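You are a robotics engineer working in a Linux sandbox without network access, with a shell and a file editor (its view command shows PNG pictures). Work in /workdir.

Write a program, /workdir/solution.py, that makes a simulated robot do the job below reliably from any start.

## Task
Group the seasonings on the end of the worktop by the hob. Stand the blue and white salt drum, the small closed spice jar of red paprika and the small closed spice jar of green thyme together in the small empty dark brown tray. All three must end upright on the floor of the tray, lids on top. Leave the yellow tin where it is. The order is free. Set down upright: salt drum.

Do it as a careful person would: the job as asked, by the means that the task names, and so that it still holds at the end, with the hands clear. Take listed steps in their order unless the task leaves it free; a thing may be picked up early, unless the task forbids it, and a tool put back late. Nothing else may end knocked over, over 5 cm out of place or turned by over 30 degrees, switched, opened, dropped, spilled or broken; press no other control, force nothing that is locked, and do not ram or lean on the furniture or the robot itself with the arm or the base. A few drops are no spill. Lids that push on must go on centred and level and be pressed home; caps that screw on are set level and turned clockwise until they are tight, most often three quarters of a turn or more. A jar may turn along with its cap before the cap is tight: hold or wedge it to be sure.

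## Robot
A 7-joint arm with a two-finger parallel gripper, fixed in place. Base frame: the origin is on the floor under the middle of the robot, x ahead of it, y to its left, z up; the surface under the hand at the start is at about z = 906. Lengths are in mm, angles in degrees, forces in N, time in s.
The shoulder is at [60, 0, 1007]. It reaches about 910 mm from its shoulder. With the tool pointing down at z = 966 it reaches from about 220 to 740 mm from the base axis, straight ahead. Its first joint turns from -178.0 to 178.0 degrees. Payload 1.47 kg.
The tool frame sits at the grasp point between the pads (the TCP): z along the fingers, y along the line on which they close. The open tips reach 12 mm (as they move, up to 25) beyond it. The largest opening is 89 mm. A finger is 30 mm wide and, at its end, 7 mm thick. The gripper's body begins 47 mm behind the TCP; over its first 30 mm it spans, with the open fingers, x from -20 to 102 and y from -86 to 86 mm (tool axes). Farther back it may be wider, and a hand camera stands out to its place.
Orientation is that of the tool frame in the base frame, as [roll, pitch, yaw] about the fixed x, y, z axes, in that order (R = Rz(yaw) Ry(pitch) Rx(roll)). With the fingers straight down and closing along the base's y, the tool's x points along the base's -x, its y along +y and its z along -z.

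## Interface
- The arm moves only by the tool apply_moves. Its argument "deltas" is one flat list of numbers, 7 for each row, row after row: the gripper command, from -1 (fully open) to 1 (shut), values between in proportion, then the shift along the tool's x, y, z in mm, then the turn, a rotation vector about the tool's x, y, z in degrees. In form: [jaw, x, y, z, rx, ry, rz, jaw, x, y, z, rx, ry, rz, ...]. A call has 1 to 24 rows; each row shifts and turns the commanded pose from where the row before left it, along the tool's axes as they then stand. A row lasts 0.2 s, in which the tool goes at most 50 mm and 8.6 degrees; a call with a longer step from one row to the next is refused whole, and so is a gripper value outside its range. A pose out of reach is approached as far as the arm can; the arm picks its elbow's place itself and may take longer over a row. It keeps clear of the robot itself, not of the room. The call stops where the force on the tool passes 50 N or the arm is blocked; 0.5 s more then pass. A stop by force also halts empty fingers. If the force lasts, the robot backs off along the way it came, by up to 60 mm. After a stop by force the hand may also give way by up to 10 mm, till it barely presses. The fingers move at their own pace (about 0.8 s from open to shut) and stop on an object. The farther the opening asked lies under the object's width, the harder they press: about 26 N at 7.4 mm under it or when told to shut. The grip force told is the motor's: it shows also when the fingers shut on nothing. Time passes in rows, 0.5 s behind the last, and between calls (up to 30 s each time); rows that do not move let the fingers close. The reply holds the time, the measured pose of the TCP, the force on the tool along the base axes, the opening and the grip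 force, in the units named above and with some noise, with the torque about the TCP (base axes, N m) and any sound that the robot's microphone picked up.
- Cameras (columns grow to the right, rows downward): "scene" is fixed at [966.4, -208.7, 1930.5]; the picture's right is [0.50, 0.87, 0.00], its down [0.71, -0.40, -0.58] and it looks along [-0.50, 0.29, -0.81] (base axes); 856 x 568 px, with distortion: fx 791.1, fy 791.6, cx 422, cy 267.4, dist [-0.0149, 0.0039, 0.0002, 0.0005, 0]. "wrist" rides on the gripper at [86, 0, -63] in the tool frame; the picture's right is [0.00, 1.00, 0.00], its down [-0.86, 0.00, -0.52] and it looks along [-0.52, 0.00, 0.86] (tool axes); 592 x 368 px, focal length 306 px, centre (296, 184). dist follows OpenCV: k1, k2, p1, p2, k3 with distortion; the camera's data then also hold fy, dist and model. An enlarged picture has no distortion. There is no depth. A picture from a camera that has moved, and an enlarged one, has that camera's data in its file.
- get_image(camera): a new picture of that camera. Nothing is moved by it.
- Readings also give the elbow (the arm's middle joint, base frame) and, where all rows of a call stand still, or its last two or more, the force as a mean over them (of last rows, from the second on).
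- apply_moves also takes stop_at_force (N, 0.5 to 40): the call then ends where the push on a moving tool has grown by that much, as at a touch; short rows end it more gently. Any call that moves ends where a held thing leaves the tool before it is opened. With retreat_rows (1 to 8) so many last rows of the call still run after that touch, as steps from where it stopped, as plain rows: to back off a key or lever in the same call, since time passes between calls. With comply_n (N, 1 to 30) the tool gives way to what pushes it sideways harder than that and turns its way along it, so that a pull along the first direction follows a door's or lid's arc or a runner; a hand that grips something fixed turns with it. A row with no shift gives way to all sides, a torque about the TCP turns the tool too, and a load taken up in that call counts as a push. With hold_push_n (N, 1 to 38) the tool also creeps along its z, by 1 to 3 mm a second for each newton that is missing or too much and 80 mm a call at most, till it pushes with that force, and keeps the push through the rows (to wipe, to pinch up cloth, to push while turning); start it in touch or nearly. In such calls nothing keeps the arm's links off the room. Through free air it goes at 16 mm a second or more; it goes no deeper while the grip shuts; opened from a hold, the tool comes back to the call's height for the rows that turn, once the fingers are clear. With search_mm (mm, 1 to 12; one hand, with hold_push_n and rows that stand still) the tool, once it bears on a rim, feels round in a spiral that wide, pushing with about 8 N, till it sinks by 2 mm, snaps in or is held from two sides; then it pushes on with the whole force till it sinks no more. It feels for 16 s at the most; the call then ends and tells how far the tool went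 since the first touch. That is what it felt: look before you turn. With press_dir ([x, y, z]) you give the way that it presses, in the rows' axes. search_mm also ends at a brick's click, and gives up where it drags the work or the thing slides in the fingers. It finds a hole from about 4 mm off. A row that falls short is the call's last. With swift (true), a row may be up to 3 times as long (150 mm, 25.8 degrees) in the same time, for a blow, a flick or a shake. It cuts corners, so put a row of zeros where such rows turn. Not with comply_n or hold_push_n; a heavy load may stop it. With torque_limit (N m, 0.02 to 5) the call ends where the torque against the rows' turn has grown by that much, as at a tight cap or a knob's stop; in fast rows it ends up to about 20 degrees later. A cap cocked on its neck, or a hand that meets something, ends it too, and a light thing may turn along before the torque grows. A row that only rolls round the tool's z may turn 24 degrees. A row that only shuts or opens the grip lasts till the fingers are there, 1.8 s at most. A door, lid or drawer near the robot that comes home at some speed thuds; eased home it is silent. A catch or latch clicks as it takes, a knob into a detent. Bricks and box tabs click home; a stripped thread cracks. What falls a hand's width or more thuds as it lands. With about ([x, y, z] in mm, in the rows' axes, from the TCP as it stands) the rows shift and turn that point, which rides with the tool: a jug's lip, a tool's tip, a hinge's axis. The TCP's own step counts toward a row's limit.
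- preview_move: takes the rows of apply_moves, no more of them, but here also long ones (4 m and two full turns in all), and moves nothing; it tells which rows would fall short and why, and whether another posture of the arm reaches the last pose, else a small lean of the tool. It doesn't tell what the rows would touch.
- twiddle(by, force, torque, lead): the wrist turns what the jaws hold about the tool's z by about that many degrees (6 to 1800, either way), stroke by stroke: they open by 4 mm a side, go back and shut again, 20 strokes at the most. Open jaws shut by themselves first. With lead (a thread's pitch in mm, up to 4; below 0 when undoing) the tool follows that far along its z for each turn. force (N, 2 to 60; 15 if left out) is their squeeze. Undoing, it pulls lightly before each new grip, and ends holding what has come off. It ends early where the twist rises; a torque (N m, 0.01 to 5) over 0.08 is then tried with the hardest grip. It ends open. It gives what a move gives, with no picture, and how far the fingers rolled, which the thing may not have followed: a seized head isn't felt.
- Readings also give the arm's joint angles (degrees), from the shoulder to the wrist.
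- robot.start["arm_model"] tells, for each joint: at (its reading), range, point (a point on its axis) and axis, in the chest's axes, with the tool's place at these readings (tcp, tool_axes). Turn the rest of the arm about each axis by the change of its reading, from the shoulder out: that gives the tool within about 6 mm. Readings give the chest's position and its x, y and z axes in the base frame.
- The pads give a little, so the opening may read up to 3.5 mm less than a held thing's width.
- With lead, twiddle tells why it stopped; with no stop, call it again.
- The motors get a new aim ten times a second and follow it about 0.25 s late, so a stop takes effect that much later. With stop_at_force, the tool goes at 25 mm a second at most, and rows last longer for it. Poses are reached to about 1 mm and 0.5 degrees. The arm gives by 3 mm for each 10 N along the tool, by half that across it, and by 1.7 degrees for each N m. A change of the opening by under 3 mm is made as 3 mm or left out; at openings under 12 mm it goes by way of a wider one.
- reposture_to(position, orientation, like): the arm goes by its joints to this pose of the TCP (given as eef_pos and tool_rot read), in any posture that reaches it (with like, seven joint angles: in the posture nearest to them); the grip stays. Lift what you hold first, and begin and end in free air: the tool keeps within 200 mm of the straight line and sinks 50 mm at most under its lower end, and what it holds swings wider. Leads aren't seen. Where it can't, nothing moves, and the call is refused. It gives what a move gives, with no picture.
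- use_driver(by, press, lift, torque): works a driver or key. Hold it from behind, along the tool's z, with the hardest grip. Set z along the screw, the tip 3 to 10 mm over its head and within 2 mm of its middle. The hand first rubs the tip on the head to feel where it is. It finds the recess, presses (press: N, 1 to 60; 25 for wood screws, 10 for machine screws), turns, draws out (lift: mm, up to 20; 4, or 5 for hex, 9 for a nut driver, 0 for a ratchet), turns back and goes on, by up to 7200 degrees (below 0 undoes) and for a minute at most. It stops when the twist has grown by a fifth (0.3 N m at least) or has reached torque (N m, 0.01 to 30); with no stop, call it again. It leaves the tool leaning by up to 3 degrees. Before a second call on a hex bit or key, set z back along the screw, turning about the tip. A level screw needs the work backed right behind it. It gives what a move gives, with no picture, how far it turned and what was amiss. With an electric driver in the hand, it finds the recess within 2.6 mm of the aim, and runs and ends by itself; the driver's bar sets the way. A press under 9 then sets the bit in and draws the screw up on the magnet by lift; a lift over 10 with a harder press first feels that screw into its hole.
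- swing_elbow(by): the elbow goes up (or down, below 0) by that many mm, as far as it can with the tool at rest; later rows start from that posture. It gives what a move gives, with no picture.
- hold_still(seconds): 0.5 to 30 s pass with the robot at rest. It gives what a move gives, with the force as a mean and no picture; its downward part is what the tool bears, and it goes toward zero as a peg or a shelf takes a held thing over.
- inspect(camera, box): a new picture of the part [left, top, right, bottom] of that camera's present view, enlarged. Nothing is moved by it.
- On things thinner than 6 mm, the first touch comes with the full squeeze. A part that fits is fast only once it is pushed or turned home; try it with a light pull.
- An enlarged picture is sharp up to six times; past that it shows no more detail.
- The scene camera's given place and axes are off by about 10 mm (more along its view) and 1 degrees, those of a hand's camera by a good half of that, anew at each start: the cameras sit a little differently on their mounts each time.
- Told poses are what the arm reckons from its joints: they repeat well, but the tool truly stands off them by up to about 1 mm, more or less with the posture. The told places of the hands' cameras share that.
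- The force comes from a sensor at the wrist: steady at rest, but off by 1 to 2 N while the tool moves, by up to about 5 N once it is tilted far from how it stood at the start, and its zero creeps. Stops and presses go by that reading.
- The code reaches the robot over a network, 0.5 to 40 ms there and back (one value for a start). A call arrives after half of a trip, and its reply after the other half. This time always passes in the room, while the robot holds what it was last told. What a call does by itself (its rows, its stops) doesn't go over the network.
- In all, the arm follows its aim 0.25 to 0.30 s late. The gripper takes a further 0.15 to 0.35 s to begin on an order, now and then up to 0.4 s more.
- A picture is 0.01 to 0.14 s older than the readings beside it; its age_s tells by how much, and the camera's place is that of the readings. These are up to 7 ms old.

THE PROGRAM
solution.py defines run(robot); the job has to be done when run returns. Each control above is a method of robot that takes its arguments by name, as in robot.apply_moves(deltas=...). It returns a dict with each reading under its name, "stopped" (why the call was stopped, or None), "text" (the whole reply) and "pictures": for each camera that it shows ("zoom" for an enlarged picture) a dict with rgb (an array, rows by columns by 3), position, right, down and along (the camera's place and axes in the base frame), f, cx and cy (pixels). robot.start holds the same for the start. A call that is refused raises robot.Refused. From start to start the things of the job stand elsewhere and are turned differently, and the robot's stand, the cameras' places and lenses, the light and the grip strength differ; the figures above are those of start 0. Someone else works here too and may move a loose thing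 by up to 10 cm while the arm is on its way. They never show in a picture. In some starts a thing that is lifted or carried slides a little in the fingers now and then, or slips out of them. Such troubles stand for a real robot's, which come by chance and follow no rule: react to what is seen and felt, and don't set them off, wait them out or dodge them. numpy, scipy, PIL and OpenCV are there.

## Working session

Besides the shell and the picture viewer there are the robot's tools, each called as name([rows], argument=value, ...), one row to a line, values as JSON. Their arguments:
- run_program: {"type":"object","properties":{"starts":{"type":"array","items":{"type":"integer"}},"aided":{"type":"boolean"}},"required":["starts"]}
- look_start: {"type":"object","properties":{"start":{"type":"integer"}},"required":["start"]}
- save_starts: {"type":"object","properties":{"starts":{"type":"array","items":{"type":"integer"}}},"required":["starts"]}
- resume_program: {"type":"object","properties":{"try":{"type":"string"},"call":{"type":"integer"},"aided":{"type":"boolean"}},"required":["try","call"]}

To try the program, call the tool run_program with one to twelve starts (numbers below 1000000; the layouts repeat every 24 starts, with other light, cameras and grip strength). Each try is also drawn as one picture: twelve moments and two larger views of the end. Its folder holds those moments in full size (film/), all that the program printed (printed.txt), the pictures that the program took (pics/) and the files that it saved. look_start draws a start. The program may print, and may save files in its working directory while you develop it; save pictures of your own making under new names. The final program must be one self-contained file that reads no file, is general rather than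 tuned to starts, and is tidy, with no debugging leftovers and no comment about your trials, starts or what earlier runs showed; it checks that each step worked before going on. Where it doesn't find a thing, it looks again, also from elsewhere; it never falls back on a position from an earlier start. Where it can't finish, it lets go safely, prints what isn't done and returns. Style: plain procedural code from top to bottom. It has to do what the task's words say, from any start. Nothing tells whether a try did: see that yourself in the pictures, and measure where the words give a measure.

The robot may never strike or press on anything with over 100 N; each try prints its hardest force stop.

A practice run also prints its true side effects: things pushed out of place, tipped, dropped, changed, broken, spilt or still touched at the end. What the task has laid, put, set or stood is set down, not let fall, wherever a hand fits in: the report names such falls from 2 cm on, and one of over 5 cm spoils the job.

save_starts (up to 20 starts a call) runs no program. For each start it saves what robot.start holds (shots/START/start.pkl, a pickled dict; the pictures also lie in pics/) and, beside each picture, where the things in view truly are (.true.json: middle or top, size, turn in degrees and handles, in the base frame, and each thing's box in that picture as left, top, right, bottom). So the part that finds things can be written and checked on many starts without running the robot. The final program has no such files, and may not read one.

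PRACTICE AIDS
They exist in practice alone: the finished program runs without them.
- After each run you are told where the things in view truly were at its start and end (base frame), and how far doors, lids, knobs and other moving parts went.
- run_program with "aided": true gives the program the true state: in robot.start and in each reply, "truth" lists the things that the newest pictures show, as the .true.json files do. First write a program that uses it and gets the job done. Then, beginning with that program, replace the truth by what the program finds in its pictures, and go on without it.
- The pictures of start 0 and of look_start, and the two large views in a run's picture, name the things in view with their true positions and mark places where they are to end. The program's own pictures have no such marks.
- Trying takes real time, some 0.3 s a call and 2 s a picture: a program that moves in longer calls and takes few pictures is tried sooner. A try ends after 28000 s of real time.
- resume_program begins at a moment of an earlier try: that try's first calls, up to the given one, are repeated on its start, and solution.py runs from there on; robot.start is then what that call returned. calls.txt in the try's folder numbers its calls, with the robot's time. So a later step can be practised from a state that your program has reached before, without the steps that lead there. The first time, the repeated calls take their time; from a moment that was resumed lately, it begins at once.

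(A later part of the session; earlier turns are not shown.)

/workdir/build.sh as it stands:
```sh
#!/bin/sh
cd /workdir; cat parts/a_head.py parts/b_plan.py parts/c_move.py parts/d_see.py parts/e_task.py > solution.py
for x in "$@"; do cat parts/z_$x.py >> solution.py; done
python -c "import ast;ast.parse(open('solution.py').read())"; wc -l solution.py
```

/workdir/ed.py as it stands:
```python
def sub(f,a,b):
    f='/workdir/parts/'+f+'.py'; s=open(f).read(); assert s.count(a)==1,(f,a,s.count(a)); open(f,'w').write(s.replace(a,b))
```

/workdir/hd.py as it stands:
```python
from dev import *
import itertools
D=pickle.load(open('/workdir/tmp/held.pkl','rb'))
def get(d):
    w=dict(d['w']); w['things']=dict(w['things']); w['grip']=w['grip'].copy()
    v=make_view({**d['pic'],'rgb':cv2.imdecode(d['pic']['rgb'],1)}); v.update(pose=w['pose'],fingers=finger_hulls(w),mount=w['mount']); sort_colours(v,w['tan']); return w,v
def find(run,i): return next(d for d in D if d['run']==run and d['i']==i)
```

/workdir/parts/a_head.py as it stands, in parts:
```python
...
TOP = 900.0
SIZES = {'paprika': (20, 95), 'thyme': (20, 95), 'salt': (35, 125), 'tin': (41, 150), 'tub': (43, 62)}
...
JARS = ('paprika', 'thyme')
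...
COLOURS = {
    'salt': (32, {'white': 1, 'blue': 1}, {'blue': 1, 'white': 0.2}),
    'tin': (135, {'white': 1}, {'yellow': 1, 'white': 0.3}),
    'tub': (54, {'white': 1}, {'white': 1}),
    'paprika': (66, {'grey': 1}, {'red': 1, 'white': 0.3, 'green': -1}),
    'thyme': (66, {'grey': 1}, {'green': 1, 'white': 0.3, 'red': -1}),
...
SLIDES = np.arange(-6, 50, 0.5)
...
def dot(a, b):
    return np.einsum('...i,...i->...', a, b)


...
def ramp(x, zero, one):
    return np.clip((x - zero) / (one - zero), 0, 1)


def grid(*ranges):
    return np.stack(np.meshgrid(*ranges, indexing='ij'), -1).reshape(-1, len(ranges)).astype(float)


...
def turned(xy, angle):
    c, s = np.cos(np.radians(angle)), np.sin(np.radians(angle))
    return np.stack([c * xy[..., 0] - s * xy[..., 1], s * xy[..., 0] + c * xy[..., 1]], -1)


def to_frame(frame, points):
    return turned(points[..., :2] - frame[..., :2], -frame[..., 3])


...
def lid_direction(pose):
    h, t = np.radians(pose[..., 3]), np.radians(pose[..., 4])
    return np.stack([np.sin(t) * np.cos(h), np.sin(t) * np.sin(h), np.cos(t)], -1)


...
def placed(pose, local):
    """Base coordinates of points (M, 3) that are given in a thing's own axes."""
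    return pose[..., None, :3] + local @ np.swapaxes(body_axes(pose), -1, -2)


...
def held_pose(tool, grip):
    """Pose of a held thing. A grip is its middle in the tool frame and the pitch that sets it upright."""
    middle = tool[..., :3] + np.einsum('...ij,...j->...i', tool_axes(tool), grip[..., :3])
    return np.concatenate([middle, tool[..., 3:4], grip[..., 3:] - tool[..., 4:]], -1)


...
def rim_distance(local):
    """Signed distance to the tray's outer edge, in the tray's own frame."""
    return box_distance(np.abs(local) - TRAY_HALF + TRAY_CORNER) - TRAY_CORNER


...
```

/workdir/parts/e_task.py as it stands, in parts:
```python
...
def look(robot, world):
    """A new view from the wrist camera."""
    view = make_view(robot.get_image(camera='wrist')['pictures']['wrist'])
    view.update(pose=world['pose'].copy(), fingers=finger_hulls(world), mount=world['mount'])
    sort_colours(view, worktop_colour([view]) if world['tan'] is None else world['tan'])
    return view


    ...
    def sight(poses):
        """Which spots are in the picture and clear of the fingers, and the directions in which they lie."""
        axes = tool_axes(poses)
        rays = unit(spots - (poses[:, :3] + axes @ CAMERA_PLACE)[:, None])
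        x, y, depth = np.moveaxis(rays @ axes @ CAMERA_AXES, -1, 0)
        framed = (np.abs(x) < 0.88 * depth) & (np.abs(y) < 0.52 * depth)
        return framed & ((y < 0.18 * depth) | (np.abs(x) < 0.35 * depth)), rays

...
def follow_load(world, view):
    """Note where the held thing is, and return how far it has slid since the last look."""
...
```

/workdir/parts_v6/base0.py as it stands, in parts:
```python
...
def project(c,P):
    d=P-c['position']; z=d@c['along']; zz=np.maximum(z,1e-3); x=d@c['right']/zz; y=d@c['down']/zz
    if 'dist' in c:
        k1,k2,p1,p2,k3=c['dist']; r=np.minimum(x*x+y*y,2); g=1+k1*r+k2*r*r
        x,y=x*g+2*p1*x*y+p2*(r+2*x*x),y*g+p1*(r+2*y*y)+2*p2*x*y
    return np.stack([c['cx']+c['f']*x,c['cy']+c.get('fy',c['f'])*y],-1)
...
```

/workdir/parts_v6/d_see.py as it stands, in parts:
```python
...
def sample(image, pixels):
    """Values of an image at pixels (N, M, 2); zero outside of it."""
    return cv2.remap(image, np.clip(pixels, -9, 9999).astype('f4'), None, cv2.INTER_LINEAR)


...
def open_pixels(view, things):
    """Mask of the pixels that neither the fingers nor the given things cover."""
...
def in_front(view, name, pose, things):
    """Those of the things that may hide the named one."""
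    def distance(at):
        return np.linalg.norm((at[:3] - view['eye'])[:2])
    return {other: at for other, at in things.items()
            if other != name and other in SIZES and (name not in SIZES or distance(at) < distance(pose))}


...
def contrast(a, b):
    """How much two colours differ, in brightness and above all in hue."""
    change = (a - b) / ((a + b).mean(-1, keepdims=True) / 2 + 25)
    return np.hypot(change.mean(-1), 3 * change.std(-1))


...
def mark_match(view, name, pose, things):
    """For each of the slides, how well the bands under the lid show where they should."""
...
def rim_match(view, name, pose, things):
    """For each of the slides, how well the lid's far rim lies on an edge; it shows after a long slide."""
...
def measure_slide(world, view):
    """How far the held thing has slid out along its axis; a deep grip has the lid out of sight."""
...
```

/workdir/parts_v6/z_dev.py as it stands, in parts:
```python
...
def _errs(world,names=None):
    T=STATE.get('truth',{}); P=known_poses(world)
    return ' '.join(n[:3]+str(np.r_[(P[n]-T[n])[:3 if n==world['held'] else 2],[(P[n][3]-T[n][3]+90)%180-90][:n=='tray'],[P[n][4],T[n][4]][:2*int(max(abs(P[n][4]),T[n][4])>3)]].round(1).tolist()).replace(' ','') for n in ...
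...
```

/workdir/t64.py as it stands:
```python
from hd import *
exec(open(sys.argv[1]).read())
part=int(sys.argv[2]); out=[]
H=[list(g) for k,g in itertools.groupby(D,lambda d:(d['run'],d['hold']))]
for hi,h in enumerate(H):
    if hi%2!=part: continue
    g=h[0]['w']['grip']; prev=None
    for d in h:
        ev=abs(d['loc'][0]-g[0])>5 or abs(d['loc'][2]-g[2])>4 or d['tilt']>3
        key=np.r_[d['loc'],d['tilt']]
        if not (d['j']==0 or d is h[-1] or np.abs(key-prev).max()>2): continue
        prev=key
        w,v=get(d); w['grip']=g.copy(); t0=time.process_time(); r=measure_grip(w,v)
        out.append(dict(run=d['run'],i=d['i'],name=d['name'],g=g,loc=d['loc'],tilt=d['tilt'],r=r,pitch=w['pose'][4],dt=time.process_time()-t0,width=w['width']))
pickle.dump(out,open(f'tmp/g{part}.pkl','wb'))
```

```bash
cd /workdir && cat > grip2.py <<'E'
SWINGS=np.arange(-16,16.1,0.5)
def changed(grip, swing, slide):
    x, z = turned(grip[[0, 2]], swing) + turned(np.array([0, slide]), grip[3] + swing)
    return np.r_[x, 0, z, grip[3] + swing]

def foot_scores(world, view, grips):
    name=world['held']; radius,height=SIZES[name]
    poses=held_pose(np.tile(world['pose'],(len(grips),1)),grips)
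    things = in_front(view, name, poses[len(poses)//2], world['things'])
    out = np.c_[turned(np.array([1.0, 0]), np.linspace(-60, 60, 21)), np.zeros(21)]
    fit=np.clip(sum(share * view['colours'][key] for key, share in COLOURS[name][2].items()),0,1)
    image = np.dstack([cv2.GaussianBlur(view['rgb'], (0, 0), 0.8), open_pixels(view, things)])
    best=0; res=[]
    for y in (-1.5,0,1.5):
        P=lambda step: project(view, placed(poses, np.array([0,y,-height/2]) + out * (radius -1.3 + step)))
        inner, outer = (sample(image, P(step)) for step in (-1, 1))
        seen = inner[..., 3] * outer[..., 3]
        edge = dot(ramp(contrast(inner[..., :3], outer[..., :3]), 0.05, 0.4), seen) / (seen.sum(1) + 3)
        ci,co=(dot(sample(fit.astype('f4'),P(step)),seen)/(seen.sum(1)+3) for step in (-3,3))
        res.append((edge,ci,co))
    return np.array(res)

def measure_grip(world, view):
    name=world['held']; G=[]; M=[]
    for swing in SWINGS[::4]:
        pose=held_pose(world['pose'],changed(world['grip'],swing,0))
        m=mark_match(view,name,pose,in_front(view,name,pose,world['things'])); G.append(SLIDES[m.argmax()]); M.append(m.max())
    S=np.interp(SWINGS,SWINGS[::4],G); M=np.interp(SWINGS,SWINGS[::4],M)
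    grips=np.array([changed(world['grip'],a,b) for a,b in zip(SWINGS,S)])
    return grips,S,M,foot_scores(world,view,grips),measure_slide(world,view)
E
cat > t66.py <<'E'
import pickle,numpy as np,sys
O=sum((pickle.load(open(f'tmp/g{p}.pkl','rb')) for p in (0,1)),[]); O.sort(key=lambda o:(o['name'],o['run'],o['i']))
SW=np.arange(-16,16.1,0.5)
for n in ('paprika','thyme','salt'):
    E=[]
    for o in O:
        if o['name']!=n or o['tilt']>20: continue
        G,S,M,F,old=o['r']; e,ci,co=np.moveaxis(F,1,0)
        s=(e+(ci-co)).max(0)*(M>0.45); k=s.argmax(); s0=s[np.abs(SW)<=2.5].max()
        true=(o['loc']-o['g'][:3])[[0,2]]
        E.append((SW[k],s[k],M[k]))
        if abs(SW[k])>3 and s[k]>0 or o['tilt']>3: print(o['run'][:3]+':'+o['run'][9:]+':'+str(o['i']),n[:3],int(o['g'][3]),'true',true.round(),o['tilt'],'est',SW[k],S[k],'old',old,f'{s[k]:.2f} {s0:.2f} m {M[k]:.2f}')
    E=np.array(E); print(n,len(E),np.percentile(E,[5,50,95],0).T.round(2).tolist())
E
(OMP_NUM_THREADS=1 python t64.py grip2.py 0 & OMP_NUM_THREADS=1 python t64.py grip2.py 1; wait); python t66.py > tmp/o.txt; wc -l tmp/o.txt; head -70 tmp/o.txt
```

```text
49 tmp/o.txt
012:154:40 pap -22 true [ 3. -0.] 5.0 est -0.5 -0.875 old -1.0 1.60 1.60 m 0.91
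018:171:9 pap 0 true [-8. 40.] 11.0 est 3.0 30.75 old 30.0 0.31 0.29 m 0.90
018:171:10 pap 0 true [-8. 40.] 11.0 est 3.0 30.75 old 30.0 0.32 0.30 m 0.90
018:174:10 pap 0 true [-4. 19.] 13.0 est -8.0 9.0 old 6.5 1.73 0.51 m 0.91
018:174:12 pap 0 true [-4. 19.] 13.0 est -8.0 9.5 old 6.5 1.60 0.79 m 0.91
paprika 176 [[-0.5, 0.5, 1.5], [1.42, 1.75, 1.75], [0.82, 0.9, 0.92]]
010:106:21 thy 12 true [13. 45.] 6.0 est -16.0 6.5 old 0.0 0.00 0.00 m 0.17
010:106:22 thy 12 true [13. 45.] 6.0 est -16.0 6.0 old 0.0 0.00 0.00 m 0.17
010:109:19 thy 12 true [-5. 33.] 1.0 est 14.0 39.0 old 34.0 1.26 0.44 m 0.83
010:109:20 thy 12 true [-5. 33.] 1.0 est 14.0 39.0 old 34.0 1.27 0.45 m 0.83
010:111:17 thy 12 true [-9. 38.] 0.0 est 14.0 45.0 old 38.0 1.40 0.59 m 0.73
010:111:18 thy 12 true [-9. 38.] 0.0 est 14.0 45.0 old 38.0 1.41 0.57 m 0.72
011:123:26 thy 17 true [-0.  1.] 0.0 est 3.5 -2.0 old 1.0 0.78 0.66 m 0.89
011:123:28 thy 17 true [-2.  4.] 0.0 est 3.5 0.875 old 4.0 0.68 0.61 m 0.86
011:136:40 thy 0 true [0. 1.] 0.0 est 3.5 -0.75 old 1.0 0.90 0.80 m 0.88
012:152:18 thy 52 true [0. 2.] 3.0 est 10.0 49.5 old 0.0 0.01 0.00 m 0.49
013:150:24 thy 12 true [-1. -0.] 0.0 est 3.5 -4.0 old -1.0 0.57 0.53 m 0.89
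018:170:34 thy 12 true [-1. -0.] 0.0 est 3.5 -2.0 old 0.5 1.07 1.05 m 0.87
018:172:27 thy 12 true [0. 0.] 1.0 est 3.5 -2.125 old 0.5 0.74 0.73 m 0.89
018:177:28 thy 12 true [-1.  0.] 1.0 est 6.0 -5.0 old -0.5 1.14 1.00 m 0.82
018:179:18 thy 0 true [-1. 40.] 4.0 est 7.5 41.75 old 39.0 0.48 0.43 m 0.88
018:179:19 thy 0 true [-2. 40.] 4.0 est 8.0 42.0 old 39.0 0.46 0.40 m 0.89
018:179:32 thy 0 true [-0.  0.] 0.0 est 7.0 -2.5 old 1.0 0.12 0.00 m 0.81
019:197:28 thy 12 true [-4. 20.] 0.0 est 5.5 19.25 old 21.0 0.76 0.53 m 0.87
019:197:29 thy 12 true [-4. 20.] 1.0 est 6.0 19.0 old 21.0 0.77 0.53 m 0.86
019:197:37 thy 12 true [-7. 26.] 1.0 est 7.5 25.125 old 26.0 0.56 0.37 m 0.85
019:197:38 thy 12 true [-6. 26.] 1.0 est 13.0 24.5 old 26.5 0.57 0.35 m 0.82
019:197:46 thy 12 true [-4. 18.] 0.0 est 5.0 16.0 old 18.0 0.74 0.71 m 0.83
019:197:47 thy 12 true [-3. 18.] 0.0 est 4.0 16.5 old 18.0 0.74 0.70 m 0.83
thyme 181 [[-0.5, 1.0, 7.0], [0.46, 1.33, 1.68], [0.62, 0.88, 0.92]]
011:123:40 sal 17 true [0. 3.] 4.0 est -3.5 -4.125 old 0.0 1.42 -0.00 m 0.46
011:123:42 sal 17 true [-1.  2.] 6.0 est -6.0 -6.0 old 0.0 1.21 0.00 m 0.50
011:129:37 sal 12 true [2. 2.] 3.0 est -3.5 2.0 old -2.0 1.37 1.14 m 0.60
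011:129:43 sal 12 true [2. 2.] 3.0 est -4.0 3.0 old -2.0 1.63 1.14 m 0.63
013:148:37 sal 0 true [16. 43.] 7.0 est -9.0 49.5 old 48.0 1.39 0.68 m 0.64
013:148:38 sal 0 true [16. 43.] 7.0 est -9.0 49.5 old 48.0 1.38 0.68 m 0.65
018:177:38 sal 12 true [-0.  3.] 6.0 est -4.5 -1.5 old -6.0 1.63 0.61 m 0.68
018:177:41 sal 12 true [-0.  2.] 5.0 est -4.5 -1.5 old -6.0 1.75 0.44 m 0.71
018:183:35 sal 17 true [-2. -0.] 4.0 est -3.5 -4.875 old 0.0 1.70 1.58 m 0.57
019:192:48 sal 0 true [-5. 19.] 8.0 est -2.5 7.375 old 5.5 1.70 1.70 m 0.72
019:192:49 sal 0 true [-13.  20.] 1.0 est 4.5 3.5 old 8.0 1.61 0.95 m 0.62
019:192:50 sal 0 true [-16.  19.] 2.0 est 8.5 0.875 old 9.0 1.65 0.10 m 0.55
019:192:51 sal 0 true [-14.  24.] 1.0 est 6.0 6.0 old 11.5 1.58 0.42 m 0.61
019:192:52 sal 0 true [-13.  23.] 1.0 est 4.5 7.0 old 11.0 1.01 0.79 m 0.60
019:195:42 sal 17 true [3. 1.] 3.0 est -3.5 0.75 old -4.5 1.67 1.55 m 0.56
019:199:39 sal 12 true [4. 3.] 7.0 est -7.5 1.5 old -6.0 1.75 0.37 m 0.77
019:199:43 sal 12 true [4. 4.] 10.0 est -9.5 -1.0 old 0.0 1.75 0.00 m 0.80
019:199:44 sal 12 true [3. 3.] 10.0 est -9.5 -1.5 old 0.0 1.75 0.00 m 0.77
salt 172 [[-16.0, -0.5, 1.0], [0.0, 1.58, 1.75], [0.0, 0.71, 0.83]]
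```

```bash
cd /workdir && cp -r parts parts_v7 && python - <<'E'
from ed import sub
sub('a_head',"SLIDES = np.arange(-6, 50, 0.5)\n","SLIDES, SWINGS, LONG_SLIDE = np.arange(-6, 50, 0.5), np.arange(-12, 12.5, 1.0), 15.0\n")
sub('a_head','''def box_distance(excess):''','''def slipped(grip, slide, swing):
    """The grip after the held thing has swung about the closing line and slid out along its own axis."""
    x, z = turned(grip[[0, 2]], swing) + turned(np.array([0, slide]), grip[3] + swing)
    return np.array([x, 0, z, grip[3] + swing])


def box_distance(excess):''')
sub('d_see','''def measure_slide(world, view):
    """How far the held thing has slid out along its axis; a deep grip has the lid out of sight."""
    name = world['held']
    pose = held_pose(world['pose'], world['grip'])
    things = in_front(view, name, pose, world['things'])
    match = mark_match(view, name, pose, things)
    if match.max() < 0.45 and name not in JARS and world['grip'][3] >= 0:
        match = rim_match(view, name, pose, things)
    return SLIDES[match.argmax()] if match.max() >= 0.45 else 0.0
''','''def foot_match(view, name, pose, things):
    """How well the colours of a thing's body end at the front of its foot."""
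    radius, height = SIZES[name]
    step, angle = grid([-4, -3, -2, 0, 1, 2], np.arange(-60, 61, 6)).T
    points = np.c_[turned(np.c_[radius + step, 0 * step], angle), np.full(len(step), -height / 2)]
    pixels = project(view, placed(pose, points)).reshape(2, -1, 2)
    fit = np.clip(sum(share * sample(view['colours'][key], pixels) for key, share in COLOURS[name][2].items()), 0, 1)
    seen = sample(open_pixels(view, things), pixels).min(0)
    return (fit[0] - fit[1]) @ seen / (seen.sum() + 9)


def measure_slip(world, view):
    """How far the held thing has slid and swung. A deep grip has the lid out of sight, a long slide the foot."""
    name, grip = world['held'], world['grip']
    pose = held_pose(world['pose'], grip)
    things = in_front(view, name, pose, world['things'])
    match = mark_match(view, name, pose, things)
    if match.max() < 0.45 and name not in JARS and grip[3] >= 0:
        match = rim_match(view, name, pose, things)
    slide = SLIDES[match.argmax()] if match.max() >= 0.45 else 0.0
    if slide > LONG_SLIDE:
        return slide, 0.0
    marks = np.array([mark_match(view, name, held_pose(world['pose'], slipped(grip, 0, swing)), things) for swing in SWINGS])
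    slides = SLIDES[marks.argmax(1)] * (marks.max(1) >= 0.45)
    feet = np.array([foot_match(view, name, held_pose(world['pose'], slipped(grip, *slip)), things) for slip in zip(slides, SWINGS)])
    global DBG; DBG=(feet.max(),feet[np.abs(SWINGS) <= 2].max(),SWINGS[feet.argmax()],slides[feet.argmax()])
    if feet.max() > max(feet[np.abs(SWINGS) <= 2].max() + 0.2, 0.5):
        return slides[feet.argmax()], SWINGS[feet.argmax()]
    return slide, 0.0
''')
E
cat > grip3.py <<'E'
def measure_grip(w,v):
    global DBG; DBG=(0,0,0,0); r=measure_slip(w,v); return r+DBG
E
cat > t67.py <<'E'
import pickle,numpy as np,sys
O=sum((pickle.load(open(f'tmp/g{p}.pkl','rb')) for p in (0,1)),[]); O.sort(key=lambda o:(o['name'],o['run'],o['i']))
for n in ('paprika','thyme','salt'):
    E=[]
    for o in O:
        if o['name']!=n or o['tilt']>20: continue
        sl,sw,s,s0,bsw,bsl=o['r']; true=(o['loc']-o['g'][:3])[[0,2]]
        if sl>15: continue
        E.append((bsw,s))
        if sw or s-s0>0.1 or o['tilt']>3: print(o['run'][:3]+':'+o['run'][9:]+':'+str(o['i']),n[:3],int(o['g'][3]),'true',true.round(),o['tilt'],'est',sl,sw,f'| {bsl} {bsw} {s:.2f} {s0:.2f}')
    E=np.array(E); print(n,len(E),np.percentile(E,[5,50,95],0).T.round(2).tolist())
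print(np.mean([o['dt'] for o in O]))
E
(OMP_NUM_THREADS=1 python t64.py grip3.py 0 & OMP_NUM_THREADS=1 python t64.py grip3.py 1; wait); python t67.py > tmp/o.txt; wc -l tmp/o.txt; head -60 tmp/o.txt
```

```text
26 tmp/o.txt
012:154:40 pap -22 true [ 3. -0.] 5.0 est -1.0 0.0 | 0 0 0.00 0.00
018:174:10 pap 0 true [-4. 19.] 13.0 est 9.0 -8.0 | 0 0 0.00 0.00
018:174:12 pap 0 true [-4. 19.] 13.0 est 9.5 -9.0 | 0 0 0.00 0.00
paprika 151 [[0.0, 0.0, 0.0], [0.0, 0.0, 0.0]]
010:106:21 thy 12 true [13. 45.] 6.0 est 0.0 0.0 | 0 0 0.00 0.00
010:106:22 thy 12 true [13. 45.] 6.0 est 0.0 0.0 | 0 0 0.00 0.00
010:107:19 thy -12 true [-0.  1.] 0.0 est 0.0 3.0 | 0 0 0.00 0.00
thyme 157 [[0.0, 0.0, 0.0], [0.0, 0.0, 0.0]]
011:123:40 sal 17 true [0. 3.] 4.0 est 0.0 0.0 | 0 0 0.00 0.00
011:123:42 sal 17 true [-1.  2.] 6.0 est -0.0 -4.0 | 0 0 0.00 0.00
011:129:37 sal 12 true [2. 2.] 3.0 est 1.5 -3.0 | 0 0 0.00 0.00
011:129:43 sal 12 true [2. 2.] 3.0 est 3.0 -4.0 | 0 0 0.00 0.00
018:177:38 sal 12 true [-0.  3.] 6.0 est -2.0 -4.0 | 0 0 0.00 0.00
018:177:41 sal 12 true [-0.  2.] 5.0 est -1.0 -5.0 | 0 0 0.00 0.00
018:183:35 sal 17 true [-2. -0.] 4.0 est -4.5 -4.0 | 0 0 0.00 0.00
019:192:48 sal 0 true [-5. 19.] 8.0 est 8.0 -3.0 | 0 0 0.00 0.00
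019:192:49 sal 0 true [-13.  20.] 1.0 est 4.0 4.0 | 0 0 0.00 0.00
019:192:50 sal 0 true [-16.  19.] 2.0 est 2.5 7.0 | 0 0 0.00 0.00
019:192:51 sal 0 true [-14.  24.] 1.0 est 7.0 5.0 | 0 0 0.00 0.00
019:192:52 sal 0 true [-13.  23.] 1.0 est 7.5 4.0 | 0 0 0.00 0.00
019:195:42 sal 17 true [3. 1.] 3.0 est 0.0 -3.0 | 0 0 0.00 0.00
019:199:39 sal 12 true [4. 3.] 7.0 est 1.0 -7.0 | 0 0 0.00 0.00
019:199:43 sal 12 true [4. 4.] 10.0 est -1.5 -9.0 | 0 0 0.00 0.00
019:199:44 sal 12 true [3. 3.] 10.0 est -2.0 -9.0 | 0 0 0.00 0.00
salt 162 [[0.0, 0.0, 0.0], [0.0, 0.0, 0.0]]
0.04043293965735572
```

```bash
cd /workdir && python - <<'E'
from ed import sub
sub('d_see',"    global DBG; DBG=(feet.max(),feet[np.abs(SWINGS) <= 2].max(),SWINGS[feet.argmax()],slides[feet.argmax()])\n","")
sub('e_task','''    """Note where the held thing is, and return how far it has slid since the last look."""
    slide = measure_slide(world, view)
''','''    """Note where the held thing is, and return how far it has slipped since the last look."""
    slide, swing = measure_slip(world, view)
''')
sub('e_task','''    if slide > 3:
        world['grip'][:3] -= slide * world['axes'].T @ lid_direction(held_pose(world['pose'], world['grip']))
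    world['things'][world['held']] = held_pose(world['pose'], world['grip'])
    return slide if slide > 3 else 0
''','''    slide = slide if slide > 3 else 0.0
    world['grip'] = slipped(world['grip'], slide, swing)
    world['things'][world['held']] = held_pose(world['pose'], world['grip'])
    return slide + abs(swing)
''')
sub('e_task','''        slide = follow_load(world, view)
        slid += slide
        if slid > 15 or''','''        slip = follow_load(world, view)
        slips += slip
        if slips > LONG_SLIDE or''')
sub('e_task',"name, place, route, slid =","name, place, route, slips =")
sub('e_task',"or slide or not route","or slip or not route")
sub('e_task','''    pose, radius = world['things'][name], SIZES[name][0]
    u, v = to_frame(world['worktop'], pose)
    foot = np.r_[pose[:2], TOP + 22]
    return (min(u, v, 365 - v) > 12 and not -radius - 3 < rim_distance(to_frame(world['tray'], pose)) < radius - 3
''','''    pose, (radius, height) = world['things'][name], SIZES[name]
    foot = np.r_[pose[:2] - lid_direction(pose)[:2] * lid_direction(pose)[2] * height / 2, TOP + 22]
    u, v = to_frame(world['worktop'], foot)
    return (min(u, v, 365 - v) > 12 and not -radius - 3 < rim_distance(to_frame(world['tray'], foot)) < radius - 3
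''')
sub('z_dev',"r,w['reading']['width'],_errs(w,[w['held']])))","r,w['reading']['width'],w['grip'].round(),_errs(w,[w['held']])))")
E
grep -n "measure_slide" parts/*.py; ./build.sh dev
```

```text
1504 solution.py
```

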